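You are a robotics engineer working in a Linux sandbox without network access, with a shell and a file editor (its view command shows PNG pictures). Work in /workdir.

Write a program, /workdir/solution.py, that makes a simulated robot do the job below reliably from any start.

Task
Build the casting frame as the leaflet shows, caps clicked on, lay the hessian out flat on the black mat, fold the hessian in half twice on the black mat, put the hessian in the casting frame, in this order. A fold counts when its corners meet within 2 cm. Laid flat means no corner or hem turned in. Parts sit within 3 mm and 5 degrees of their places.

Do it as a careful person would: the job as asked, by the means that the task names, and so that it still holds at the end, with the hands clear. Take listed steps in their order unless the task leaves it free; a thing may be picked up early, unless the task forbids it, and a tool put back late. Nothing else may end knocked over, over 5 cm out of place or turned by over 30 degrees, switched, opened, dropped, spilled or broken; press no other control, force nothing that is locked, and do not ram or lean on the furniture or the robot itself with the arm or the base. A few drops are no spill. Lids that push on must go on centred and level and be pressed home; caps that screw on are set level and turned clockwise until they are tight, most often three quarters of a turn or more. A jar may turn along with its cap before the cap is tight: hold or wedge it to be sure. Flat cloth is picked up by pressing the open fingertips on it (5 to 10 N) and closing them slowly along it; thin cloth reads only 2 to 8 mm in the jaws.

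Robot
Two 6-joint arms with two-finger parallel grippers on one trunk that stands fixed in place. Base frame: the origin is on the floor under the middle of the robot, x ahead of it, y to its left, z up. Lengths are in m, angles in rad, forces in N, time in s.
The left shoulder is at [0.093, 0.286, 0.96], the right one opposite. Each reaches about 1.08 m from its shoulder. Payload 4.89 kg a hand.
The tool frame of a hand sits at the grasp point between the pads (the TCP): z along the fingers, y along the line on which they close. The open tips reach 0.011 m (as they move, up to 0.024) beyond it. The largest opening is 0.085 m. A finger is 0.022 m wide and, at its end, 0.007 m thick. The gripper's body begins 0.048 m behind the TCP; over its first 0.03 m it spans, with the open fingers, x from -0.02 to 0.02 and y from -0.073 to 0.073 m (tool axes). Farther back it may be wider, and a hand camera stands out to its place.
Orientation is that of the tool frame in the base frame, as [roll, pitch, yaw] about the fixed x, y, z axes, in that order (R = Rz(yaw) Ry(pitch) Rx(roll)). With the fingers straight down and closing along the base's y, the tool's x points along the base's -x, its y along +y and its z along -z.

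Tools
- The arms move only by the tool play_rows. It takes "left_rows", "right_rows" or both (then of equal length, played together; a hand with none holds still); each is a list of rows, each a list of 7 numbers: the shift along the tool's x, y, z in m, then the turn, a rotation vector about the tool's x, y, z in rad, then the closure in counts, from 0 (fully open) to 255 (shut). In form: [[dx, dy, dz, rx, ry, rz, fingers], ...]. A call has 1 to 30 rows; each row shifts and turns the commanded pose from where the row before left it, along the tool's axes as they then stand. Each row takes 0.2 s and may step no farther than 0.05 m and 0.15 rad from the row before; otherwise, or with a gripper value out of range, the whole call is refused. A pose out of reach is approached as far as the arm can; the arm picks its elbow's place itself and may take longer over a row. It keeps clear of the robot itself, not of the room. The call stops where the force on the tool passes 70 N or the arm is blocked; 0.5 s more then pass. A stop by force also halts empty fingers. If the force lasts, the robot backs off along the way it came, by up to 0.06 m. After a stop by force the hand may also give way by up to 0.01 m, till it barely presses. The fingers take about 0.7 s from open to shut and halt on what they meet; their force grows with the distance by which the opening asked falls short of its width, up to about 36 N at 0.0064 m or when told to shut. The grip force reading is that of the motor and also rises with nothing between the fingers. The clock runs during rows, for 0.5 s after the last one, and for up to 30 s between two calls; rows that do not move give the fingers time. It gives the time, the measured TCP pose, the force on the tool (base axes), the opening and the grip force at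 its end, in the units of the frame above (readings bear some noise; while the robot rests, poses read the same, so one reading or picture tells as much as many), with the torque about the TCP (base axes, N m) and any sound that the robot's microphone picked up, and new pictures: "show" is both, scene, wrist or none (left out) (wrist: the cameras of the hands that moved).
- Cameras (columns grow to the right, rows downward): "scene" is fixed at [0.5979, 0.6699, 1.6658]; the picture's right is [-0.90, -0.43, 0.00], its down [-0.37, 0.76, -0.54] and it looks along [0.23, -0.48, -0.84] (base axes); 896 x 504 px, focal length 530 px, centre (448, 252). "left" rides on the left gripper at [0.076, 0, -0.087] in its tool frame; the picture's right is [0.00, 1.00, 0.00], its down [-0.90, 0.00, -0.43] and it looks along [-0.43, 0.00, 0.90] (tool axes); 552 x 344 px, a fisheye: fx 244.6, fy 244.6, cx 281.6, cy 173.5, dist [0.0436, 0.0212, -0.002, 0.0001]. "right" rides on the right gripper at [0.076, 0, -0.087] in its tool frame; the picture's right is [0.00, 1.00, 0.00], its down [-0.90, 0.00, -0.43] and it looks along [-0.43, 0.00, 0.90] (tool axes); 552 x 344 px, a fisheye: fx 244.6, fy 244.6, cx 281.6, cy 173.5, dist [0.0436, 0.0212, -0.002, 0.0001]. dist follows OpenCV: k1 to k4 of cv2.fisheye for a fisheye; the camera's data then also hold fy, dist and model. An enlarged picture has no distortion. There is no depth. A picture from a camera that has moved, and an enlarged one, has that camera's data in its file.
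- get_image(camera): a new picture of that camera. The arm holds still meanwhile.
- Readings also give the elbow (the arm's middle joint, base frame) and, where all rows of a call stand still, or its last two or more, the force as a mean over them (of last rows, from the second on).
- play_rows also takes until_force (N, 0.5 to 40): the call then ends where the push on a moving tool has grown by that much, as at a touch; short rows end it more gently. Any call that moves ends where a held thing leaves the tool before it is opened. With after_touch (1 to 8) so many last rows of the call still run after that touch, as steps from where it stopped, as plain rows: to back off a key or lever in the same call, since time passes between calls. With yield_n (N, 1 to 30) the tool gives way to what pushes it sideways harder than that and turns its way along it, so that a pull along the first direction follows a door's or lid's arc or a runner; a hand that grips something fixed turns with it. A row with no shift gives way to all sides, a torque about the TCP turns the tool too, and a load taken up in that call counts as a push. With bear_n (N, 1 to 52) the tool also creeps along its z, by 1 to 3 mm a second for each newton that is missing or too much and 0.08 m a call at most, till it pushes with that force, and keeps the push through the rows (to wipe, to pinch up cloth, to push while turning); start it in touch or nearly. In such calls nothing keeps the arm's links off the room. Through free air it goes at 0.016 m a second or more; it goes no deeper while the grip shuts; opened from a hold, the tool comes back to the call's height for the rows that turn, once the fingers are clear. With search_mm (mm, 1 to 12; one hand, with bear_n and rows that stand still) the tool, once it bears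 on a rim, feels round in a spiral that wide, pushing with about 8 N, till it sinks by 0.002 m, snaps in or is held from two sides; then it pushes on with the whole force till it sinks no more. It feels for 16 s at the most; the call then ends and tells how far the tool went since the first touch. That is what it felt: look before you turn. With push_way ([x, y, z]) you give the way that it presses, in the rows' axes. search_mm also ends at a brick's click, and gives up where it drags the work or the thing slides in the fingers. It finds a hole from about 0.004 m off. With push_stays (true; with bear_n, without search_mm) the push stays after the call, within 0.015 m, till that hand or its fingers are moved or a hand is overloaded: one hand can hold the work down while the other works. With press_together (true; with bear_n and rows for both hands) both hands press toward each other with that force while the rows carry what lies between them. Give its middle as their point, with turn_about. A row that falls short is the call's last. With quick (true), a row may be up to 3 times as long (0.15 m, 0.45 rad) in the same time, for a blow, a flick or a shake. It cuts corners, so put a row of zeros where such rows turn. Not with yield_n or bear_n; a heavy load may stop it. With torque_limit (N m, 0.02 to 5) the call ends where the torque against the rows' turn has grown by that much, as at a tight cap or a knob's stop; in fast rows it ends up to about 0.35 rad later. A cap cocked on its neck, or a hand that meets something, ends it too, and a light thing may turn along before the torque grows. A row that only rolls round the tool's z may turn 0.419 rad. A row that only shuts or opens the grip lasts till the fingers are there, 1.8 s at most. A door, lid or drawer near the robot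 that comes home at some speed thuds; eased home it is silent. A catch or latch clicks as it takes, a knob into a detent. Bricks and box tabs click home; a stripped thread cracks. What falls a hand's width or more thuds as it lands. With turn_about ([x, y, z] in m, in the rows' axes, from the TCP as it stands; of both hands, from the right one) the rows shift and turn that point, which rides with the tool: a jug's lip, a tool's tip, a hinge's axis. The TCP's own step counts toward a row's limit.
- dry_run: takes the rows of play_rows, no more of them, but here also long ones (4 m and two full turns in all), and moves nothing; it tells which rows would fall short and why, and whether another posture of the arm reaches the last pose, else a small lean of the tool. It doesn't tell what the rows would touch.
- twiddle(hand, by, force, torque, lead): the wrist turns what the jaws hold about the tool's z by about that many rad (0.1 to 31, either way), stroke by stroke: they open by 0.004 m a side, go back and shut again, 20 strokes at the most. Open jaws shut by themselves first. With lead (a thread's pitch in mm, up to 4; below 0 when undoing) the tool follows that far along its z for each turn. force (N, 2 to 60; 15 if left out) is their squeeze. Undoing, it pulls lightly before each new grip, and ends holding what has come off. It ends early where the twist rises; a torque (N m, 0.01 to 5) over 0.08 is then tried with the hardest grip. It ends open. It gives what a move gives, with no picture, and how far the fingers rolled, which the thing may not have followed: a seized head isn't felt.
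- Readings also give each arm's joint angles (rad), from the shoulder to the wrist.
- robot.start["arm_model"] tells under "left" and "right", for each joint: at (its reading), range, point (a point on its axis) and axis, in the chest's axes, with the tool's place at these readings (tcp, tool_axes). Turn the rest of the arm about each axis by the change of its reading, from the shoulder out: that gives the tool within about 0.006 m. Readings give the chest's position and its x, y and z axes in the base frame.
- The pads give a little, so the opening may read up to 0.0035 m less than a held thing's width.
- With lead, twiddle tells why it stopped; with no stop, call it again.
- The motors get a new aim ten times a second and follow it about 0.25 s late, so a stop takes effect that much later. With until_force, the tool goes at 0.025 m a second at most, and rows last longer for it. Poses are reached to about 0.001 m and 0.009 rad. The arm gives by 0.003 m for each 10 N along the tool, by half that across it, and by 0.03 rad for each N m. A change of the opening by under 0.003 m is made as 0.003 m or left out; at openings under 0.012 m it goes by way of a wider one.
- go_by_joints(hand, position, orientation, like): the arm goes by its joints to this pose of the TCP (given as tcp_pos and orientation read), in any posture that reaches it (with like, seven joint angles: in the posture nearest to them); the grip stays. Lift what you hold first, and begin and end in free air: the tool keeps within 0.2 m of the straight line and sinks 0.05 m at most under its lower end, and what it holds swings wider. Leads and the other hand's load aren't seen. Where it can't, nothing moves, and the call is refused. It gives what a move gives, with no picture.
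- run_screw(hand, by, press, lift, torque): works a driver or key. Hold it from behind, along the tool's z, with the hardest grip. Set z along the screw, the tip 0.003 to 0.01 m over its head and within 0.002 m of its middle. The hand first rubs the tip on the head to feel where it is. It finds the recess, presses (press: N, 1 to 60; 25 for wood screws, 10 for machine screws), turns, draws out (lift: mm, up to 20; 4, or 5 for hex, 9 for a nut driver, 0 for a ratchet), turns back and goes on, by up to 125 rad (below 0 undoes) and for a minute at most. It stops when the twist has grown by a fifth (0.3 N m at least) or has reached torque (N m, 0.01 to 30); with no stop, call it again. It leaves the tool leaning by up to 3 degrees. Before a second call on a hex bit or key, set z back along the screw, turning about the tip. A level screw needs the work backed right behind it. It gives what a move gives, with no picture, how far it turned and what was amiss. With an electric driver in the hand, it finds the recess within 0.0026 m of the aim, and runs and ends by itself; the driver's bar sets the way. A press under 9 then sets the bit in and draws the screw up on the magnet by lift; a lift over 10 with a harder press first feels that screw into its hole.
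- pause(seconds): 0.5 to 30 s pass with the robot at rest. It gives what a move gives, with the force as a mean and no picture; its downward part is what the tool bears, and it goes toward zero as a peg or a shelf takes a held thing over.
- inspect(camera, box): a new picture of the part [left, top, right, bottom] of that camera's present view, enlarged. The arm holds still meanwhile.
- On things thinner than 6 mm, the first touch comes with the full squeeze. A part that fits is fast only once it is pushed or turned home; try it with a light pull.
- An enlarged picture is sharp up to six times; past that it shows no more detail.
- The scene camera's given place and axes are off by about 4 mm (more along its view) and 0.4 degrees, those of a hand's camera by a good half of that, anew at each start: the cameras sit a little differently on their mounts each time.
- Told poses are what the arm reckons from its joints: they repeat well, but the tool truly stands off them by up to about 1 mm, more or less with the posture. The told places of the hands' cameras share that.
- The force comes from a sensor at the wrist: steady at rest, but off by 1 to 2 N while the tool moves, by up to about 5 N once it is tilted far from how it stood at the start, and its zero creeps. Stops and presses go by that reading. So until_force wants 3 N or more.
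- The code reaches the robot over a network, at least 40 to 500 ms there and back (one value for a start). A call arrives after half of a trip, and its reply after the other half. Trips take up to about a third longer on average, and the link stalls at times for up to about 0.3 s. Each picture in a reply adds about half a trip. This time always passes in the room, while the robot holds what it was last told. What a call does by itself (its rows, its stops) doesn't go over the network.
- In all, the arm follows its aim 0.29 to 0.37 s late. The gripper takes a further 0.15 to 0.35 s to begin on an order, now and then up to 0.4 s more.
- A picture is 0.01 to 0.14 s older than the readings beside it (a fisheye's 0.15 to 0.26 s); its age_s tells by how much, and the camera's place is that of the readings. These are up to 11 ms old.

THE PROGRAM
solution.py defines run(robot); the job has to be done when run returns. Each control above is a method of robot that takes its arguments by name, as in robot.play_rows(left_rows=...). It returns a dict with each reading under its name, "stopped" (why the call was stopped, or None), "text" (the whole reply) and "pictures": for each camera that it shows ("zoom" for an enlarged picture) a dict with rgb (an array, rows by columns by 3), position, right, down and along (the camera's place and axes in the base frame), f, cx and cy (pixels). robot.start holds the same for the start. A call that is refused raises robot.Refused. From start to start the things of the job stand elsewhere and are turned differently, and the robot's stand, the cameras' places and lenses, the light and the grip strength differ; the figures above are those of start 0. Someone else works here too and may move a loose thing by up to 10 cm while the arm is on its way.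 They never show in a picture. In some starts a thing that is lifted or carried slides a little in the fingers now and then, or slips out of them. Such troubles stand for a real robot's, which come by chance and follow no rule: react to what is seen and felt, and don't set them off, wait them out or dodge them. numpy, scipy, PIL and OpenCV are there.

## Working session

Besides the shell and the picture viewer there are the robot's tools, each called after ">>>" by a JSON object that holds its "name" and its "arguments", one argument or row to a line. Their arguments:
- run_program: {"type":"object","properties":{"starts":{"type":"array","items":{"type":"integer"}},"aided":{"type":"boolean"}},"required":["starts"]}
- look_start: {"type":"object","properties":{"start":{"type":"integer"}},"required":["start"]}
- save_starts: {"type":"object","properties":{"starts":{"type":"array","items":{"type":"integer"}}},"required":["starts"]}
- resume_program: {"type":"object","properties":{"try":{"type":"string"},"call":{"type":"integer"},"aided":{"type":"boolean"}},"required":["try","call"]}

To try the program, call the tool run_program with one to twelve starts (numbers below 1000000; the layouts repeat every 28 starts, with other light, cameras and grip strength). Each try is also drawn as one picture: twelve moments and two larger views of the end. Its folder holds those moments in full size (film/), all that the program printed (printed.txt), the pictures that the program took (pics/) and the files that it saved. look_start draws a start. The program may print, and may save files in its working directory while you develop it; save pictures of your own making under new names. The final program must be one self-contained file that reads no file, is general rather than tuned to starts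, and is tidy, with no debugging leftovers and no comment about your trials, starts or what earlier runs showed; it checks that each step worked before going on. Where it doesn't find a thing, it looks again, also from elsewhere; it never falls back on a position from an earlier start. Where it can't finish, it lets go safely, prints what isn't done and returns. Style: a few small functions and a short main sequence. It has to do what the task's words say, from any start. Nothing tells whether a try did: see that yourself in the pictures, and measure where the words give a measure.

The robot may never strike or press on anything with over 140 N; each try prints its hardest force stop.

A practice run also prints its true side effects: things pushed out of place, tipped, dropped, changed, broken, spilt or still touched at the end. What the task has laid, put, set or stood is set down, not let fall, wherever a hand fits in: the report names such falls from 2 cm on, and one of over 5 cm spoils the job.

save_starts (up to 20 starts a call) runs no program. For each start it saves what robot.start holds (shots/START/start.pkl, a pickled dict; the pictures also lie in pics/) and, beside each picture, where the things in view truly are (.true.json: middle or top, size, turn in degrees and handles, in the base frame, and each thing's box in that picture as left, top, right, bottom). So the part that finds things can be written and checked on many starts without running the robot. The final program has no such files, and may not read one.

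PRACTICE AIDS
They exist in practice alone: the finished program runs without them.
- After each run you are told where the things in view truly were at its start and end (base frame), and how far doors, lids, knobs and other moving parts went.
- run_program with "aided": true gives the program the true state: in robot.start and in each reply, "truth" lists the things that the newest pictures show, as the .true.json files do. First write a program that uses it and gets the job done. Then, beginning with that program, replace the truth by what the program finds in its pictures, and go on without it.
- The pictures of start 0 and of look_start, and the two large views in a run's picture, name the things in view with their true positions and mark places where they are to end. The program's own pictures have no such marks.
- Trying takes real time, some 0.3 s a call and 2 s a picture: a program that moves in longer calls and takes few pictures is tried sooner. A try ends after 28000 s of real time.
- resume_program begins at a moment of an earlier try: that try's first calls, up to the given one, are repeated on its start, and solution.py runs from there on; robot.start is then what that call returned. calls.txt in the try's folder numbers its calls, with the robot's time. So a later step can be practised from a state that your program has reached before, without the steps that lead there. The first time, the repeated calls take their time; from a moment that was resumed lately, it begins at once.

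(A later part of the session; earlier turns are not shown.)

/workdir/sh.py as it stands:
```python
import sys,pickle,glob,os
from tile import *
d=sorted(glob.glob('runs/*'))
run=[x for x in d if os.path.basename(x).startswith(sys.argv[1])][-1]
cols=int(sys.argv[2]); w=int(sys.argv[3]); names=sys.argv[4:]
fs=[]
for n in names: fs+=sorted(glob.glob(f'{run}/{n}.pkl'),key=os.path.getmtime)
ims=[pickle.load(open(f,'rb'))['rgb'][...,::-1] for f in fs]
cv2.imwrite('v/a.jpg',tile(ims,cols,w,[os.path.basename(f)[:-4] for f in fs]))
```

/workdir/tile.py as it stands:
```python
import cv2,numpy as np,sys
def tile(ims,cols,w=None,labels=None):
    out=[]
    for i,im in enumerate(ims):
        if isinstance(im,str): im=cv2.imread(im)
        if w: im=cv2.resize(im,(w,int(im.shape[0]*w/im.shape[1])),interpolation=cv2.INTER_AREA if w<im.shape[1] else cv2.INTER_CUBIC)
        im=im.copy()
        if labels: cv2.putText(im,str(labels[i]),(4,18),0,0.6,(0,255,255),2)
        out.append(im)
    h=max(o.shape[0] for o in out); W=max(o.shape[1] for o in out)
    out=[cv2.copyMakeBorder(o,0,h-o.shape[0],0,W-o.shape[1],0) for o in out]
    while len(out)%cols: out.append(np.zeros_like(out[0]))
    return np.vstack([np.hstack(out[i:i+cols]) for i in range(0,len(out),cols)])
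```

>>> {"name": "run_program", "arguments": {
  "starts": [30,31,32,33,34,35],
  "aided": true
}}

```text
start 30: the program crashed; ended at 204 s after 90 calls; force stops 0; side effects: none; picture: runs/053_start30/film.png
truly, at the start (base frame, m): long fence middle [0.936, 0.335, 0.758], turned -96.0 degrees; short fence middle [0.979, 0.015, 0.758], turned -86.0 degrees; long fence middle [1.018, 0.332, 0.758], turned -93.0 degrees; short fence middle [1.033, 0.025, 0.758], turned -94.0 degrees; pin cap middle [0.642, 0.46, 0.749], turned -31.0 degrees; pin cap middle [0.733, 0.477, 0.749], turned 5.0 degrees; pin cap middle [0.804, 0.496, 0.749], turned 8.0 degrees; pin cap middle [0.852, 0.492, 0.749], turned -10.0 degrees; hessian middle [0.782, -0.016, 0.759], its own corners [[0.764, 0.093, 0.743], [0.796, -0.004, 0.743], [0.867, -0.114, 0.743], [0.679, -0.031, 0.743]], 35% lying open; black mat top [0.785, -0.015, 0.742], turned -90.0 degrees; casting frame top [0.77, 0.305, 0.761], turned -90.0 degrees; red peg middle [0.79, -0.26, 0.748], turned -95.0 degrees
truly, at the end (base frame, m): long fence middle [0.936, 0.335, 0.758], turned -96.0 degrees; short fence middle [0.979, 0.015, 0.758], turned -86.0 degrees; long fence middle [1.018, 0.332, 0.758], turned -93.0 degrees; short fence middle [1.033, 0.025, 0.758], turned -94.0 degrees; pin cap middle [0.642, 0.46, 0.749], turned -31.0 degrees; pin cap middle [0.733, 0.477, 0.749], turned 5.0 degrees; pin cap middle [0.804, 0.496, 0.749], turned 8.0 degrees; pin cap middle [0.852, 0.492, 0.749], turned -10.0 degrees; hessian middle [0.647, -0.011, 0.746], its own corners [[0.725, 0.044, 0.745], [0.721, 0.042, 0.743], [0.693, 0.048, 0.757], [0.715, 0.027, 0.76]], 28% lying open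; black mat top [0.785, -0.015, 0.742], turned -90.0 degrees; casting frame top [0.77, 0.305, 0.761], turned -90.0 degrees; red peg middle [0.79, -0.26, 0.748], turned -95.0 degrees; yellow peg middle [0.85, -0.26, 0.748], turned -86.0 degrees; blue tin middle [1.03, -0.17, 0.757], turned -90.0 degrees
flat 45 0.99 [[0.625, 0.109], [0.648, -0.136], [0.911, -0.142], [0.912, 0.118]]
fold1 62
  gaps [('01', 2), ('02', 269), ('03', 273), ('12', 268), ('13', 272), ('23', 7)]
fold2 75
  gaps [('01', 2), ('02', 23), ('03', 18), ('12', 22), ('13', 17), ('23', 9)]
Traceback (most recent call last):
  File "solution.py", line 10, in run
    put_in_frame(g,mat,c,F); gaps(g)
    ~~~~~~~~~~~~^^^^^^^^^^^
  File "/workdir/core.py", line 917, in put_in_frame
    carry(rig, *[tips(mat.edge + x, y, z, lean) for x, z, lean in ((0.01, 0.038, 60), (0.05, 0.108, 30), (0.09, 0.158, 0), (0.11, 0.208, 0))])
    ~~~~~^^^^^^^^^^^^^^^^^^^^^^^^^^^^^^^^^^^^^^^^^^^^^^^^^^^^^^^^^^^^^^^^^^^^^^^^^^^^^^^^^^^^^^^^^^^^^^^^^^^^^^^^^^^^^^^^^^^^^^^^^^^^^^^^^^^^^
  File "/workdir/core.py", line 731, in carry
    raise Slipped
core.Slipped

start 31: the program crashed; ended at 189 s after 80 calls; force stops 0; side effects: scrim is still touched; picture: runs/053_start31/film.png
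truly, at the start (base frame, m): long fence middle [0.944, 0.293, 0.759], turned -92.0 degrees; short fence middle [0.984, 0.016, 0.758], turned -93.0 degrees; long fence middle [1.025, 0.327, 0.758], turned -75.0 degrees; short fence middle [1.044, 0.019, 0.758], turned -88.0 degrees; pin cap middle [0.723, 0.47, 0.749], turned 18.0 degrees; pin cap middle [0.687, 0.496, 0.749], turned 1.0 degrees; pin cap middle [0.924, 0.457, 0.749], turned 5.0 degrees; pin cap middle [0.872, 0.49, 0.749], turned 31.0 degrees; hessian middle [0.782, -0.016, 0.759], its own corners [[0.764, 0.093, 0.743], [0.796, -0.004, 0.743], [0.867, -0.114, 0.743], [0.679, -0.031, 0.743]], 35% lying open; black mat top [0.785, -0.015, 0.742], turned -90.0 degrees; casting frame top [0.77, 0.305, 0.761], turned -90.0 degrees; red peg middle [0.79, -0.26, 0.748], turned -95.0 degrees
truly, at the end (base frame, m): long fence middle [0.944, 0.293, 0.759], turned -92.0 degrees; short fence middle [0.984, 0.016, 0.758], turned -93.0 degrees; long fence middle [1.025, 0.327, 0.758], turned -75.0 degrees; short fence middle [1.044, 0.019, 0.758], turned -88.0 degrees; pin cap middle [0.723, 0.47, 0.749], turned 18.0 degrees; pin cap middle [0.687, 0.496, 0.749], turned 1.0 degrees; pin cap middle [0.924, 0.457, 0.749], turned 5.0 degrees; pin cap middle [0.872, 0.49, 0.749], turned 31.0 degrees; hessian middle [0.783, -0.013, 0.746], its own corners [[0.85, 0.046, 0.745], [0.847, 0.043, 0.743], [0.842, 0.045, 0.759], [0.852, 0.044, 0.752]], 27% lying open; black mat top [0.785, -0.015, 0.742], turned -90.0 degrees; casting frame top [0.77, 0.305, 0.761], turned -90.0 degrees; red peg middle [0.79, -0.26, 0.748], turned -95.0 degrees; yellow peg middle [0.85, -0.26, 0.748], turned -86.0 degrees; blue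 tin middle [1.03, -0.17, 0.757], turned -90.0 degrees
flat 45 1.0 [[0.628, 0.112], [0.647, -0.145], [0.922, -0.123], [0.908, 0.13]]
fold1 62
  gaps [('01', 5), ('02', 274), ('03', 275), ('12', 270), ('13', 271), ('23', 8)]
fold2 75
  gaps [('01', 4), ('02', 15), ('03', 7), ('12', 16), ('13', 10), ('23', 11)]
Traceback (most recent call last):
  File "solution.py", line 10, in run
    put_in_frame(g,mat,c,F); gaps(g)
    ~~~~~~~~~~~~^^^^^^^^^^^
  File "/workdir/core.py", line 905, in put_in_frame
    raise Slipped
core.Slipped

start 32: the program crashed; ended at 161 s after 65 calls; force stops 0; side effects: none; picture: runs/053_start32/film.png
truly, at the start (base frame, m): long fence middle [0.937, 0.266, 0.759], turned -89.0 degrees; short fence middle [0.994, 0.053, 0.758], turned -89.0 degrees; long fence middle [1.011, 0.34, 0.758], turned -80.0 degrees; short fence middle [1.046, 0.035, 0.758], turned -92.0 degrees; pin cap middle [0.717, 0.454, 0.749], turned 26.0 degrees; pin cap middle [0.734, 0.499, 0.749], turned -10.0 degrees; pin cap middle [0.688, 0.491, 0.749], turned -3.0 degrees; pin cap middle [0.872, 0.452, 0.749], turned 25.0 degrees; hessian middle [0.782, -0.016, 0.759], its own corners [[0.764, 0.093, 0.743], [0.796, -0.004, 0.743], [0.867, -0.114, 0.743], [0.679, -0.031, 0.743]], 35% lying open; black mat top [0.785, -0.015, 0.742], turned -90.0 degrees; casting frame top [0.77, 0.305, 0.761], turned -90.0 degrees
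truly, at the end (base frame, m): long fence middle [0.937, 0.266, 0.759], turned -89.0 degrees; short fence middle [0.994, 0.053, 0.758], turned -89.0 degrees; long fence middle [1.011, 0.34, 0.758], turned -80.0 degrees; short fence middle [1.046, 0.035, 0.758], turned -92.0 degrees; pin cap middle [0.717, 0.454, 0.749], turned 26.0 degrees; pin cap middle [0.734, 0.499, 0.749], turned -10.0 degrees; pin cap middle [0.688, 0.491, 0.749], turned -3.0 degrees; pin cap middle [0.872, 0.452, 0.749], turned 25.0 degrees; hessian middle [0.716, 0.083, 0.748], its own corners [[0.862, 0.108, 0.744], [0.854, 0.08, 0.743], [0.605, 0.009, 0.741], [0.618, 0.041, 0.742]], 31% lying open; black mat top [0.785, -0.015, 0.742], turned -90.0 degrees; casting frame top [0.77, 0.305, 0.761], turned -90.0 degrees; red peg middle [0.79, -0.26, 0.748], turned -95.0 degrees; yellow peg middle [0.85, -0.26, 0.748], turned -86.0 degrees
flat 45 0.98 [[0.635, 0.115], [0.644, -0.137], [0.921, -0.117], [0.908, 0.133]]
Traceback (most recent call last):
  File "solution.py", line 8, in run
    c=fold_lengthwise(g,mat,c); print('fold1',D.calls); gaps(g)
  File "/workdir/core.py", line 861, in fold_lengthwise
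    raise Slipped
core.Slipped

start 33: the program ran to its end; ended at 235 s after 96 calls; force stops 0; side effects: none; picture: runs/053_start33/film.png
truly, at the start (base frame, m): long fence middle [0.934, 0.347, 0.758], turned -86.0 degrees; short fence middle [0.987, 0.051, 0.758], turned -88.0 degrees; long fence middle [0.993, 0.315, 0.758], turned -97.0 degrees; short fence middle [1.03, 0.02, 0.758], turned -90.0 degrees; pin cap middle [0.646, 0.475, 0.749], turned -5.0 degrees; pin cap middle [0.774, 0.486, 0.749], turned -21.0 degrees; pin cap middle [0.706, 0.49, 0.749], turned 7.0 degrees; pin cap middle [0.828, 0.503, 0.749], turned -2.0 degrees; hessian middle [0.782, -0.016, 0.759], its own corners [[0.764, 0.093, 0.743], [0.796, -0.004, 0.743], [0.867, -0.114, 0.743], [0.679, -0.031, 0.743]], 35% lying open; black mat top [0.785, -0.015, 0.742], turned -90.0 degrees; casting frame top [0.77, 0.305, 0.761], turned -90.0 degrees; red peg middle [0.79, -0.26, 0.748], turned -95.0 degrees
truly, at the end (base frame, m): long fence middle [0.934, 0.347, 0.758], turned -86.0 degrees; short fence middle [0.987, 0.051, 0.758], turned -88.0 degrees; long fence middle [0.993, 0.315, 0.758], turned -97.0 degrees; short fence middle [1.03, 0.02, 0.758], turned -90.0 degrees; pin cap middle [0.646, 0.475, 0.749], turned -5.0 degrees; pin cap middle [0.774, 0.486, 0.749], turned -21.0 degrees; pin cap middle [0.706, 0.49, 0.749], turned 7.0 degrees; pin cap middle [0.828, 0.503, 0.749], turned -2.0 degrees; hessian middle [0.769, 0.306, 0.765], its own corners [[0.837, 0.366, 0.762], [0.822, 0.365, 0.762], [0.835, 0.363, 0.773], [0.836, 0.366, 0.769]], 26% lying open; black mat top [0.785, -0.015, 0.742], turned -90.0 degrees; casting frame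 top [0.77, 0.305, 0.761], turned -90.0 degrees; red peg middle [0.79, -0.26, 0.748], turned -95.0 degrees; yellow peg middle [0.85, -0.26, 0.748], turned -86.0 degrees; casting frame leaflet middle [1.161, 0.216, 0.873], turned -87.0 degrees
flat 45 0.98 [[0.635, 0.111], [0.643, -0.146], [0.922, -0.126], [0.91, 0.125]]
fold1 62
  gaps [('01', 5), ('02', 274), ('03', 276), ('12', 269), ('13', 271), ('23', 8)]
fold2 75
  gaps [('01', 5), ('02', 11), ('03', 9), ('12', 13), ('13', 14), ('23', 8)]
  gaps [('01', 15), ('02', 11), ('03', 7), ('12', 17), ('13', 15), ('23', 5)]

start 34: the program crashed; ended at 152 s after 69 calls; force stops 0; side effects: scrim is still touched; picture: runs/053_start34/film.png
truly, at the start (base frame, m): long fence middle [0.948, 0.293, 0.759], turned -88.0 degrees; short fence middle [0.981, 0.041, 0.758], turned -92.0 degrees; long fence middle [1.025, 0.312, 0.758], turned -103.0 degrees; short fence middle [1.03, 0.056, 0.758], turned -93.0 degrees; pin cap middle [0.62, 0.449, 0.749], turned 13.0 degrees; pin cap middle [0.749, 0.456, 0.749], turned -32.0 degrees; pin cap middle [0.746, 0.497, 0.749], turned 23.0 degrees; pin cap middle [0.942, 0.473, 0.749], turned 10.0 degrees; hessian middle [0.782, -0.016, 0.759], its own corners [[0.764, 0.093, 0.743], [0.796, -0.004, 0.743], [0.867, -0.114, 0.743], [0.679, -0.031, 0.743]], 35% lying open; black mat top [0.785, -0.015, 0.742], turned -90.0 degrees; casting frame top [0.77, 0.305, 0.761], turned -90.0 degrees; red peg middle [0.79, -0.26, 0.748], turned -95.0 degrees
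truly, at the end (base frame, m): long fence middle [0.948, 0.293, 0.759], turned -88.0 degrees; short fence middle [0.981, 0.041, 0.758], turned -92.0 degrees; long fence middle [1.025, 0.312, 0.758], turned -103.0 degrees; short fence middle [1.03, 0.056, 0.758], turned -93.0 degrees; pin cap middle [0.62, 0.449, 0.749], turned 13.0 degrees; pin cap middle [0.749, 0.456, 0.749], turned -32.0 degrees; pin cap middle [0.746, 0.497, 0.749], turned 23.0 degrees; pin cap middle [0.942, 0.473, 0.749], turned 10.0 degrees; hessian middle [0.773, -0.007, 0.746], its own corners [[0.88, 0.113, 0.743], [0.872, -0.096, 0.744], [0.677, -0.121, 0.743], [0.633, 0.108, 0.743]], 87% lying open; black mat top [0.785, -0.015, 0.742], turned -90.0 degrees; casting frame top [0.77, 0.305, 0.761], turned -90.0 degrees; yellow peg middle [0.85, -0.26, 0.748], turned -86.0 degrees; blue tin middle [1.03, -0.17, 0.757], turned -90.0 degrees; red peg middle [0.79, -0.26, 0.748], turned -95.0 degrees; grey t-shirt middle [0.894, -0.53, 0.742], its own corners (two of the hem, then the upper outer ends) [[0.634, -0.712, 0.742], [0.634, -0.348, 0.743], [1.021, -0.255, 0.743], [1.021, -0.805, 0.743]], the middle of its top edge [1.118, -0.53, 0.742], 100% lying open
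Traceback (most recent call last):
  File "solution.py", line 7, in run
    c=lay_out(g,mat); print('flat',D.calls,hes()['lies_open'],np.round(c,3).tolist())
  File "/workdir/core.py", line 833, in lay_out
    raise Stuck('missed')
core.Stuck: missed

start 35: the program crashed; ended at 202 s after 80 calls; force stops 0; side effects: scrim is still touched; picture: runs/053_start35/film.png
truly, at the start (base frame, m): long fence middle [0.943, 0.278, 0.759], turned -85.0 degrees; short fence middle [0.982, 0.015, 0.758], turned -92.0 degrees; long fence middle [0.998, 0.296, 0.758], turned -86.0 degrees; short fence middle [1.03, 0.02, 0.758], turned -90.0 degrees; pin cap middle [0.642, 0.486, 0.749], turned -10.0 degrees; pin cap middle [0.697, 0.462, 0.749], turned -15.0 degrees; pin cap middle [0.921, 0.476, 0.749], turned 12.0 degrees; pin cap middle [0.74, 0.494, 0.749], turned -4.0 degrees; hessian middle [0.782, -0.016, 0.759], its own corners [[0.764, 0.093, 0.743], [0.796, -0.004, 0.743], [0.867, -0.114, 0.743], [0.679, -0.031, 0.743]], 35% lying open; black mat top [0.785, -0.015, 0.742], turned -90.0 degrees; casting frame top [0.77, 0.305, 0.761], turned -90.0 degrees; red peg middle [0.79, -0.26, 0.748], turned -95.0 degrees
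truly, at the end (base frame, m): long fence middle [0.943, 0.278, 0.759], turned -85.0 degrees; short fence middle [0.982, 0.015, 0.758], turned -92.0 degrees; long fence middle [0.998, 0.296, 0.758], turned -86.0 degrees; short fence middle [1.03, 0.02, 0.758], turned -90.0 degrees; pin cap middle [0.642, 0.486, 0.749], turned -10.0 degrees; pin cap middle [0.697, 0.462, 0.749], turned -15.0 degrees; pin cap middle [0.921, 0.476, 0.749], turned 12.0 degrees; pin cap middle [0.74, 0.494, 0.749], turned -4.0 degrees; hessian middle [0.78, -0.016, 0.745], its own corners [[0.849, 0.042, 0.745], [0.845, 0.042, 0.743], [0.841, 0.036, 0.752], [0.846, 0.037, 0.751]], 27% lying open; black mat top [0.785, -0.015, 0.742], turned -90.0 degrees; casting frame top [0.77, 0.305, 0.761], turned -90.0 degrees; red peg middle [0.79, -0.26, 0.748], turned -95.0 degrees; yellow peg middle [0.85, -0.26, 0.748], turned -86.0 degrees; blue tin middle [1.03, -0.17, 0.757], turned -90.0 degrees
flat 45 0.98 [[0.633, 0.111], [0.639, -0.144], [0.919, -0.125], [0.908, 0.127]]
fold1 62
  gaps [('01', 4), ('02', 274), ('03', 274), ('12', 270), ('13', 270), ('23', 11)]
fold2 75
  gaps [('01', 4), ('02', 11), ('03', 8), ('12', 11), ('13', 9), ('23', 3)]
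Traceback (most recent call last):
  File "solution.py", line 10, in run
    put_in_frame(g,mat,c,F); gaps(g)
    ~~~~~~~~~~~~^^^^^^^^^^^
  File "/workdir/core.py", line 905, in put_in_frame
    raise Slipped
core.Slipped
```

```bash
cd /workdir && for s in 30 31 32 34 35; do echo == $s; grep -v -e Mat -e ' frame' runs/053_start$s/log.txt | sed 's/array//g; s/np.float64//g' | cut -c1-260; done; python3 outl.py '(0.77,0)' 0.2 053:9
```

```text
== 30
[17 p8 21s] survey [ 0.7719 -0.0235] [([[0.764, 0.093, 0.743], [0.796, -0.004, 0.743], [0.867, -0.114, 0.743], [0.679, -0.031, 0.743]], 0.35, 0.798)]
[17 p8 21s] oblong [[ 0.8251  0.0806] [ 0.5455 -0.1285] [ 0.8396 -0.0889] [ 0.8288 -0.0164]] [0.1969 0.2112] 1.0221 0.1615 0.0618
[17 p8 21s] pairs [((([ 0.6783, -0.0316]), (-10.732433502299216)), (([ 0.8655, -0.1125]), (187.48211015822946))), ((([0.7847, 0.1094]), (-58.42913136438707)), (([ 0.6783, -0.0316]), (-10.732433502299216))), ((([0.7847, 0.1094]), (-58.42913136438707)), (([ 0.86
[23 p8 41s] pinch R[ 0.8264 -0.1176  0.7676][97.7 -1.8 -0.4] F[2.0, 1.0, 2.1] T[-0.05, 0.05, 0.01] w=0.0021
[28 p8 66s] pinch L[ 0.7224 -0.0398  0.7677][-100.7   -0.     0.2] F[-1.7, 0.4, 0.1] T[-0.01, -0.1, 0.01] w=0.0029
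[30 p8 84s] taut 0.2068 R[ 0.7791 -0.1208  1.0722][-44.9  -0.2  -0.1] F[-0.6, 2.3, -0.4] T[-0.09, -0.06, 0.03] w=0.0021 L[0.7785 0.091  1.0724][-134.8    0.3   -0.1] F[0.0, -1.0, -0.8] T[-0.06, -0.02, 0.02] w=0.0029
[45 p9 134s] survey [ 0.7716 -0.015 ] [([[0.908, 0.117, 0.743], [0.907, -0.138, 0.743], [0.648, -0.141, 0.752], [0.633, 0.107, 0.743]], 0.99, 0.754)]
[45 p9 134s] oblong [[ 0.6252  0.1094] [ 0.6482 -0.1361] [ 0.9107 -0.1418] [ 0.9119  0.1185]] [0.2747 0.2534] 1.0015 0.0067 0.0017
[52 p9 169s] pinch L[ 0.6649 -0.0134  0.7678][-0.1 -0.1 -0.2] F[0.3, -1.8, 1.9] T[-0.05, -0.03, 0.03] w=0.0039 R[ 0.8843 -0.0126  0.7676][0.1 0.9 0.5] F[2.2, 1.2, 3.1] T[-0.05, 0.0, -0.01] w=0.0029
[62 p10 210s] survey [ 0.7063 -0.0163] [([[0.847, 0.043, 0.744], [0.846, 0.041, 0.743], [0.578, 0.05, 0.728], [0.574, 0.048, 0.734]], 0.52, 0.75)]
[62 p10 210s] oblong [[ 0.5677  0.0555] [ 0.5665 -0.0757] [ 0.8444 -0.0853] [ 0.8469  0.0452]] [0.2787 0.1309] 0.9912 0.0109 0.0042
[65 p10 232s] faces L[0.5612 0.0427 0.7533][-98.   67.3 -15.1] F[1.4, 2.8, 3.7] T[-0.21, -0.19, -0.18] w=0.0021 R[ 0.5612 -0.0619  0.7532][98.4 67.  15.7] F[-4.6, -1.1, 1.3] T[0.12, -0.46, -0.15] w=0.0021
[75 p11 282s] survey [ 0.7751 -0.0193] [([[0.847, 0.043, 0.744], [0.846, 0.041, 0.743], [0.83, 0.037, 0.759], [0.839, 0.035, 0.758]], 0.27, 0.761)]
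[75 p11 282s] oblong [[ 0.7069  0.0508] [ 0.7033 -0.0818] [ 0.8424 -0.0899] [ 0.8481  0.0436]] [0.1403 0.1331] 1.0028 0.0055 0.0022
[80 p11 306s] pinch L[ 0.7167 -0.0153  0.7728][-90.2   5.9   0.1] F[-1.7, 0.7, 0.5] T[-0.08, -0.08, 0.0] w=0.0031
[86 p12 328s] survey [ 0.6603 -0.0192] [([[0.737, 0.04, 0.744], [0.737, 0.037, 0.743], [0.7, 0.042, 0.753], [0.725, 0.024, 0.76]], 0.28, 0.763)]
[86 p12 328s] at edge [[ 0.5827  0.0514] [ 0.5865 -0.0799] [ 0.7338 -0.0893] [ 0.7377  0.0397]]
[89 p12 340s] faces L[ 0.5611 -0.0138  0.7508][-90.   71.9   0. ] F[0.2, 2.2, -0.5] T[-0.19, -0.09, -0.1] w=0.0016
[90 p12 355s]    * {'stopped': 'stopped in row 16 (left hand): the held thing left the tool; the commanded pose is now the measured one', 'stopped in row 16 (left hand)': 'the held thing left the tool; the commanded pose is now the measured one'}
== 31
[17 p8 23s] survey [ 0.773  -0.0245] [([[0.764, 0.093, 0.743], [0.796, -0.004, 0.743], [0.867, -0.114, 0.743], [0.679, -0.031, 0.743]], 0.35, 0.798)]
[17 p8 23s] oblong [[ 0.8267  0.0791] [ 0.5505 -0.1254] [ 0.84   -0.0911] [ 0.8287 -0.0251]] [0.1979 0.2053] 1.0304 0.1561 0.0677
[17 p8 23s] pairs [((([ 0.6796, -0.0325]), (-11.731965793594775)), (([ 0.8663, -0.1153]), (183.21386009732308))), ((([0.8315, 0.0895]), (215.49366933545633)), (([ 0.6796, -0.0325]), (-11.731965793594775))), ((([0.7872, 0.1082]), (-58.38971381175092)), (([ 0.67
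[23 p8 43s] pinch R[ 0.8266 -0.118   0.7676][93.4 -2.   0.3] F[0.5, 0.3, 1.1] T[0.01, 0.02, -0.01] w=0.002
[28 p8 72s] pinch L[ 0.7229 -0.0418  0.7676][-101.8   -0.3    0.2] F[-1.2, -0.3, 0.7] T[-0.03, -0.08, 0.0] w=0.0024
[30 p8 89s] taut 0.1950 R[ 0.781  -0.1161  1.072 ][-44.8   0.1   0.3] F[-0.4, 1.1, 0.8] T[0.11, -0.03, 0.02] w=0.002 L[0.78   0.0839 1.0716][-134.8    0.2   -0.2] F[-0.4, -1.0, 0.8] T[-0.13, -0.07, 0.03] w=0.0024
[45 p9 141s] survey [ 0.7752 -0.0047] [([[0.908, 0.132, 0.743], [0.918, -0.121, 0.743], [0.642, -0.135, 0.748], [0.632, 0.112, 0.744]], 1.0, 0.752)]
[45 p9 141s] oblong [[ 0.6283  0.1121] [ 0.6468 -0.1445] [ 0.9218 -0.1227] [ 0.9084  0.1295]] [0.2783 0.255 ] 0.9990 0.0064 0.0053
[52 p9 175s] pinch L[ 0.6661 -0.0146  0.7678][4.1 0.2 0.1] F[1.3, -0.3, 2.7] T[0.03, 0.06, 0.01] w=0.0028 R[0.887  0.0015 0.7678][4.  2.6 1.1] F[-0.1, -0.5, 2.7] T[0.08, 0.03, 0.04] w=0.0024
[62 p10 216s] survey [ 0.7106 -0.0174] [([[0.85, 0.046, 0.745], [0.846, 0.043, 0.743], [0.576, 0.05, 0.73], [0.575, 0.048, 0.738]], 0.53, 0.753)]
[62 p10 217s] oblong [[ 0.5737  0.0504] [ 0.5695 -0.0782] [ 0.8494 -0.0849] [ 0.8494  0.0471]] [0.2778 0.1303] 0.9951 0.0052 0.0029
[65 p10 239s] faces L[0.564  0.0383 0.7519][-98.1  66.8 -15.5] F[1.5, 0.3, 1.2] T[-0.22, -0.22, -0.12] w=0.0024 R[ 0.5642 -0.0671  0.7529][97.8 66.9 15. ] F[-1.5, -0.1, 0.0] T[0.15, -0.48, -0.09] w=0.0024
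[75 p11 283s] survey [ 0.7832 -0.0161] [([[0.85, 0.046, 0.745], [0.847, 0.043, 0.743], [0.843, 0.044, 0.759], [0.852, 0.043, 0.752]], 0.27, 0.759)]
[75 p11 283s] oblong [[ 0.7112  0.0534] [ 0.7096 -0.0811] [ 0.8507 -0.0844] [ 0.858   0.0454]] [0.1441 0.1323] 0.9995 0.0035 0.0052
[80 p11 304s] pinch L[ 0.7223 -0.0136  0.7737][-89.8   5.8   0.1] F[-0.1, -0.3, 1.1] T[0.04, 0.01, 0.02] w=0.0
== 32
[17 p8 25s] survey [ 0.7733 -0.0247] [([[0.764, 0.093, 0.743], [0.796, -0.004, 0.743], [0.867, -0.114, 0.743], [0.679, -0.031, 0.743]], 0.35, 0.798)]
[17 p8 25s] oblong [[ 0.8232  0.0672] [ 0.5242 -0.1237] [ 0.8398 -0.0906] [ 0.8276 -0.0016]] [0.1932 0.2223] 0.9836 0.1799 0.0608
[17 p8 25s] pairs [((([ 0.6807, -0.0299]), (-11.712225229700067)), (([ 0.866 , -0.1135]), (182.92453694527825))), ((([0.7883, 0.1057]), (-55.56098264722158)), (([ 0.6807, -0.0299]), (-11.712225229700067))), ((([0.8312, 0.0903]), (215.7190201346374)), (([ 0.680
[23 p8 48s] pinch R[ 0.8272 -0.1153  0.7677][92.8 -1.8 -0.1] F[1.8, 0.3, 2.5] T[0.05, -0.01, 0.01] w=0.0019
[28 p8 78s] pinch L[ 0.7236 -0.0383  0.7666][-101.7   -0.2    0. ] F[-1.3, -0.4, -0.1] T[-0.03, -0.07, 0.0] w=0.0019
[30 p8 97s] taut 0.2083 R[ 0.7808 -0.1216  1.0722][-45.   -0.    0.3] F[-0.1, 0.9, 0.2] T[0.0, -0.02, 0.01] w=0.0019 L[0.7797 0.0917 1.0716][-135.     0.3   -0.2] F[-0.1, -1.1, -0.6] T[0.03, -0.04, 0.04] w=0.0019
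[45 p9 159s] survey [ 0.7768 -0.0033] [([[0.888, 0.131, 0.743], [0.916, -0.117, 0.743], [0.645, -0.142, 0.747], [0.634, 0.111, 0.743]], 0.98, 0.76)]
[45 p9 159s] oblong [[ 0.6353  0.1148] [ 0.6445 -0.1375] [ 0.9213 -0.1171] [ 0.908   0.1335]] [0.2755 0.2517] 0.9998 0.0063 0.0025
[51 p9 178s]    * {'stopped': 'stopped in row 16 (right hand): the held thing left the tool; the commanded pose is now the measured one', 'stopped in row 16 (right hand)': 'the held thing left the tool; the commanded pose is now the measured one'}
[53 p9 186s] pinch L[ 0.6682 -0.0112  0.7701][4.1 0.1 0.1] F[0.2, -0.1, -1.0] T[0.02, 0.03, 0.0] w=0.0024 R[0.8873 0.0057 0.7712][4.  2.9 1.4] F[-0.2, -0.4, 0.2] T[0.08, -0.02, 0.0] w=0.0019
[54 p9 193s]    * {'right hand out of reach, approached as far as the arm can': 'row 11 (row 11: the arm would meet the other arm; short by 0.008 m and 0.017 rad)'}
[55 p9 197s]    * {'right hand out of reach, approached as far as the arm can': 'row 3 (row 3: the arm would meet the other arm; short by 0.009 m and 0.017 rad)'}
[65 p11 227s] survey [0.7151 0.0722] [([[0.862, 0.108, 0.744], [0.854, 0.08, 0.743], [0.605, 0.009, 0.741], [0.618, 0.041, 0.742]], 0.31, 0.762)]
[65 p11 227s] oblong [[0.4292 0.0719] [0.7046 0.0398] [0.7201 0.0427] [1.0341 0.1663]] [0.314  0.3073] 0.8945 0.1777 0.1815
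== 34
[17 p8 24s] survey [ 0.7719 -0.0226] [([[0.764, 0.093, 0.743], [0.796, -0.004, 0.743], [0.867, -0.114, 0.743], [0.679, -0.031, 0.743]], 0.35, 0.798)]
[17 p8 24s] oblong [[ 0.8276  0.082 ] [ 0.5517 -0.12  ] [ 0.8388 -0.0892] [ 0.8278 -0.0195]] [0.1951 0.2062] 1.0379 0.1525 0.0668
[17 p8 24s] pairs [((([ 0.6786, -0.0295]), (-11.57490875109201)), (([ 0.8654, -0.1129]), (184.04714417626215))), ((([0.8313, 0.0911]), (214.6230820288961)), (([ 0.6786, -0.0295]), (-11.57490875109201))), ((([0.7871, 0.1104]), (-59.64205692756687)), (([ 0.6786,
[23 p8 45s] pinch R[ 0.8261 -0.1167  0.7679][94.  -2.1 -0.1] F[0.6, 0.9, 1.0] T[-0.06, -0.02, 0.01] w=0.0019
[28 p8 74s] pinch L[ 0.7217 -0.0383  0.7679][-101.7   -0.1    0.3] F[-2.7, -0.4, 0.4] T[0.0, -0.2, 0.0] w=0.0026
[30 p8 92s] taut 0.2058 R[ 0.7794 -0.119   1.0733][-44.9   0.1   0.1] F[0.2, 2.4, -0.4] T[0.04, 0.04, 0.02] w=0.0019 L[0.7789 0.0918 1.0728][-135.1    0.3   -0.6] F[-0.4, -2.1, -0.8] T[-0.08, -0.07, 0.01] w=0.0026
[45 p9 147s] survey [ 0.7694 -0.0095] [([[0.88, 0.113, 0.743], [0.9, -0.126, 0.743], [0.641, -0.139, 0.747], [0.633, 0.11, 0.743]], 0.95, 0.76)]
[45 p9 147s] oblong [[ 0.6294  0.1138] [ 0.6443 -0.1449] [ 0.9031 -0.1249] [ 0.9088  0.1247]] [0.2696 0.2544] 0.9965 0.0102 0.0034
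[45 p9 147s] pairs [((([ 0.6396, -0.1381]), (39.2080721736439)), (([ 0.8983, -0.1253]), (133.29285556464993))), ((([0.8965, 0.1231]), (231.2996157842577)), (([0.633 , 0.1111]), (-43.710860391839596))), ((([0.633 , 0.1111]), (-43.710860391839596)), (([ 0.6396, 
[51 p9 164s] pinch R[ 0.872  -0.0969  0.7675][43.4 -1.   1.4] F[1.2, -0.9, 2.7] T[-0.05, -0.11, 0.0] w=0.0026
[56 p9 193s] pinch L[ 0.6745 -0.1098  0.7683][-50.6  -0.2  -0.1] F[-1.5, -1.6, 0.6] T[0.0, -0.05, 0.01] w=0.0006
[62 p9 224s] pinch L[ 0.6699 -0.1133  0.7679][-50.7   1.9   1.2] F[-1.9, -1.4, 2.1] T[-0.09, -0.05, 0.01] w=0.0
[68 p9 254s] pinch L[ 0.6741 -0.1106  0.7678][-50.9   0.1  -0.3] F[-2.1, -0.8, 1.6] T[0.01, -0.21, 0.0] w=0.0
== 35
[17 p8 23s] survey [ 0.7721 -0.0218] [([[0.764, 0.093, 0.743], [0.796, -0.004, 0.743], [0.867, -0.114, 0.743], [0.679, -0.031, 0.743]], 0.35, 0.798)]
[17 p8 23s] oblong [[ 0.8275  0.0823] [ 0.5473 -0.1232] [ 0.8391 -0.0881] [ 0.8293 -0.0173]] [0.1968 0.2095] 1.0296 0.1585 0.0635
[17 p8 23s] pairs [((([ 0.6787, -0.0289]), (-11.101249501515404)), (([ 0.8655, -0.1125]), (185.06342411700638))), ((([0.7871, 0.1109]), (-59.583576930676344)), (([ 0.6787, -0.0289]), (-11.101249501515404))), ((([0.7871, 0.1109]), (-59.583576930676344)), (([ 0.
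[23 p8 45s] pinch R[ 0.8265 -0.1149  0.7668][95.1 -2.1 -0.1] F[0.3, 1.6, 1.6] T[0.1, -0.02, 0.01] w=0.002
[28 p8 73s] pinch L[ 0.7229 -0.0372  0.768 ][-101.2   -0.    -0. ] F[-1.2, -0.8, 0.5] T[0.08, -0.08, 0.01] w=0.002
[30 p8 92s] taut 0.2026 R[ 0.7801 -0.1177  1.0721][-44.8  -0.1   0.3] F[-0.4, 2.2, -0.2] T[0.11, -0.04, 0.01] w=0.002 L[0.7791 0.0899 1.0724][-135.3    0.3   -0.3] F[0.3, -3.1, -0.3] T[0.04, 0.06, 0.06] w=0.002
[45 p9 150s] survey [ 0.7745 -0.0059] [([[0.885, 0.125, 0.743], [0.914, -0.125, 0.748], [0.641, -0.142, 0.745], [0.633, 0.107, 0.743]], 0.98, 0.76)]
[45 p9 150s] oblong [[ 0.6327  0.1114] [ 0.6386 -0.1443] [ 0.9188 -0.1245] [ 0.9079  0.1267]] [0.2783 0.2536] 0.9970 0.0075 0.0053
[52 p9 183s] pinch L[ 0.6639 -0.0155  0.7683][3.4 0.4 0.1] F[0.9, -2.2, 2.1] T[0.0, 0.03, 0.02] w=0.0024 R[ 0.8862 -0.0012  0.7672][3.6 1.9 1. ] F[0.5, -1.2, 2.3] T[-0.1, 0.01, 0.02] w=0.0024
[62 p10 238s] survey [ 0.7087 -0.0159] [([[0.849, 0.042, 0.745], [0.845, 0.042, 0.743], [0.575, 0.046, 0.728], [0.575, 0.049, 0.739]], 0.52, 0.752)]
[62 p10 238s] oblong [[ 0.5718  0.0543] [ 0.5671 -0.0769] [ 0.847  -0.0854] [ 0.8507  0.0453]] [0.2795 0.131 ] 0.9898 0.0055 0.0042
[65 p10 272s] faces L[0.5613 0.041  0.7528][-98.   67.2 -15. ] F[0.0, 1.4, 4.9] T[0.02, 0.12, -0.14] w=0.0024 R[ 0.5612 -0.0637  0.7525][98.  67.  15.3] F[-1.2, -0.2, 4.3] T[-0.09, 0.16, -0.08] w=0.0024
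[75 p11 322s] survey [ 0.7776 -0.0189] [([[0.849, 0.042, 0.745], [0.845, 0.042, 0.743], [0.843, 0.035, 0.752], [0.846, 0.037, 0.751]], 0.27, 0.757)]
[75 p11 323s] oblong [[ 0.7077  0.0521] [ 0.7037 -0.0801] [ 0.845  -0.09  ] [ 0.8517  0.0436]] [0.1429 0.133 ] 0.9978 0.0039 0.0032
[80 p11 345s] pinch L[ 0.7178 -0.0137  0.7728][-90.    5.9  -0.2] F[-0.6, -0.1, 1.0] T[-0.01, -0.05, 0.02] w=0.0
```

View /workdir/v/a.jpg

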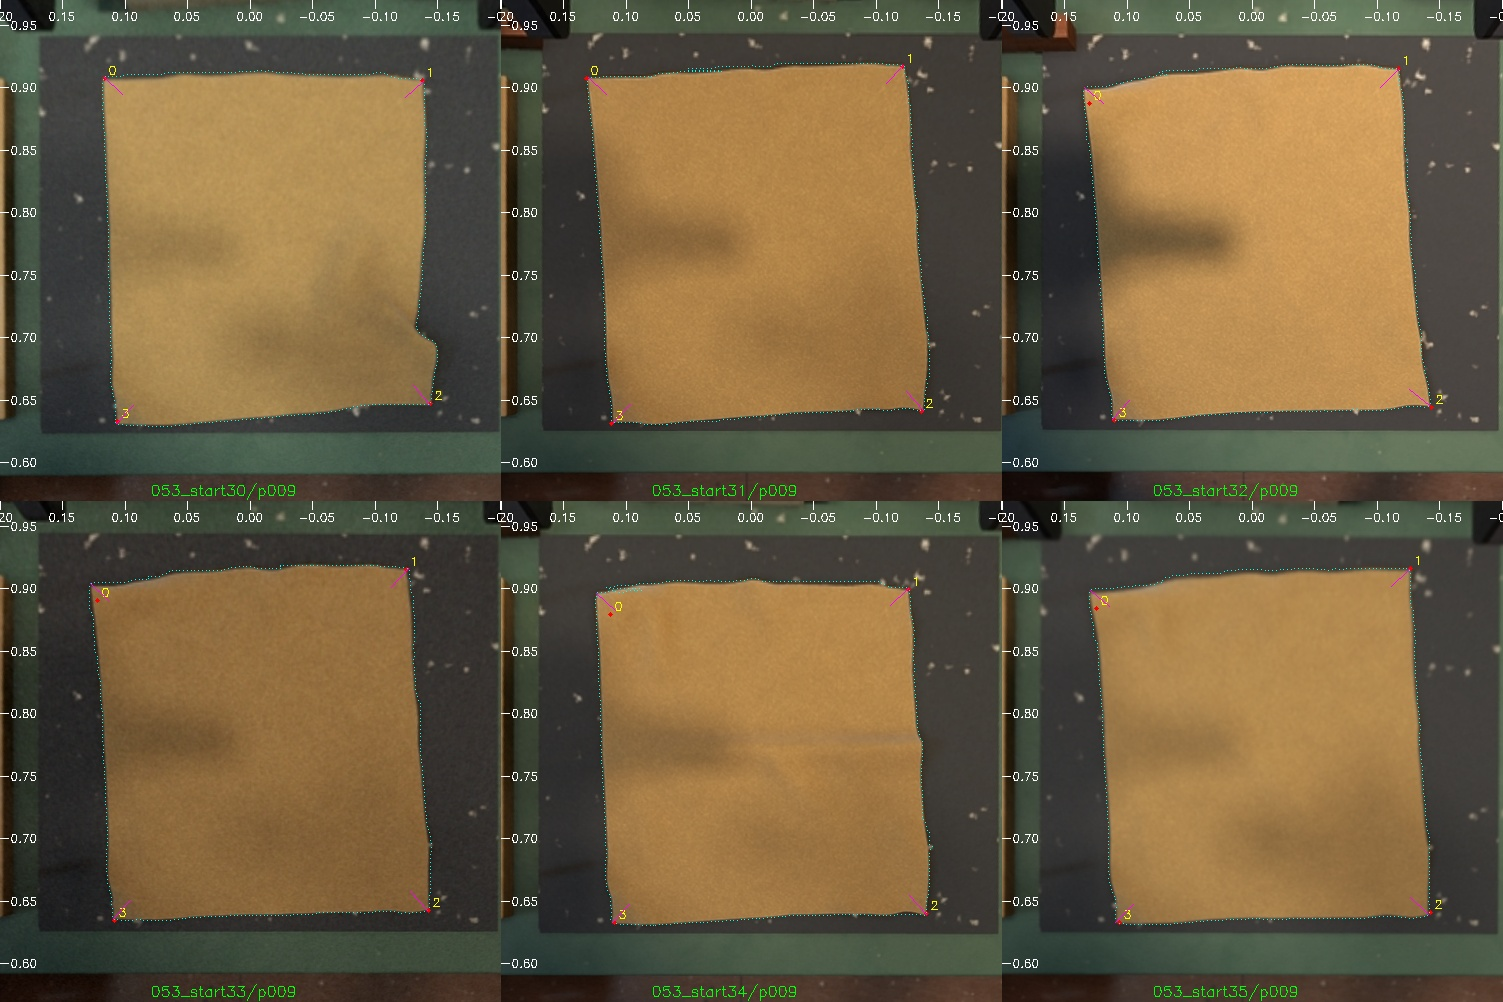

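```bash
cd /workdir && cat runs/051_start10/printed.txt | cut -c1-220 | head -12; cat runs/038_start10/printed.txt | cut -c1-200; python3 sh.py 051 3 480 'p00[1-6]'
```

```text
touch 0.7664 [0.14, 0.09, 0.07]
0.0264 0.7668 [-2.6, -0.8, 4.9] [0.1, 0.11, 0.05] [0.048 0.745 0.046 0.743 0.043 0.756 0.046 0.753]
0.018 0.7669 [-0.6, -1.4, 6.4] [0.11, -0.05, 0.02] [0.048 0.745 0.046 0.743 0.043 0.756 0.046 0.753]
0.0048 0.7679 [-3.7, -0.4, 5.1] [0.09, 0.02, 0.03] [0.048 0.745 0.046 0.743 0.044 0.755 0.046 0.752]
  gaps [('01', 4), ('02', 10), ('03', 8), ('12', 12), ('13', 12), ('23', 7)]
[  0.7279  -0.0185   0.7679 -89.8073   6.1078  -0.1517]
pulled [[0.712, 0.046, 0.745], [0.709, 0.044, 0.743], [0.709, 0.042, 0.756], [0.715, 0.044, 0.752]] 0.25 0.764 [0.004 0.013 0.007 0.008]
  gaps [('01', 4), ('02', 12), ('03', 7), ('12', 13), ('13', 10), ('23', 7)]
let go [[0.7, 0.046, 0.745], [0.698, 0.044, 0.743], [0.698, 0.042, 0.756], [0.703, 0.044, 0.753]] 0.26 0.756 [0.003 0.013 0.006 0.009]
  gaps [('01', 3), ('02', 11), ('03', 8), ('12', 13), ('13', 11), ('23', 6)]
calls 18
face 0.0044 [0.8, -3.8, 2.7]
pinch right z 0.7643 w 0.002 0.002 True [ 0.8292 -0.1049  0.7671]
R [[0.765, 0.095, 0.743], [0.796, -0.004, 0.743], [0.829, -0.105, 0.763], [0.679, -0.031, 0.743]] 0.33 0.798
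pinch left z 0.7657 w 0.002 0.002 True [ 0.7386 -0.0539  0.7669]
L [[0.795, 0.113, 0.746], [0.795, -0.005, 0.743], [0.869, -0.139, 0.795], [0.731, -0.054, 0.742]] 0.36 0.795
0.2128
taut [[0.789, 0.127, 0.82], [0.805, -0.119, 0.812], [0.781, -0.126, 1.066], [0.776, 0.096, 1.038]] 0.2 1.066
[   0.9296    0.0924    1.0501 -135.2783   15.679    -5.618 ] [  0.9302  -0.1225   1.0503 -45.3191  14.2313   4.7209]
far [[0.94, 0.128, 0.804], [0.953, -0.119, 0.794], [0.932, -0.124, 1.046], [0.935, 0.092, 1.017]] 0.19 1.046
low [[0.895, 0.12, 0.743], [0.912, -0.131, 0.743], [0.669, -0.122, 0.771], [0.667, 0.093, 0.743]] 0.94 0.771
spread [[0.895, 0.12, 0.743], [0.912, -0.131, 0.743], [0.643, -0.136, 0.753], [0.646, 0.112, 0.743]] 0.98 0.76
end [[0.895, 0.12, 0.743], [0.912, -0.131, 0.743], [0.641, -0.14, 0.744], [0.646, 0.112, 0.743]] 0.98 0.76
```

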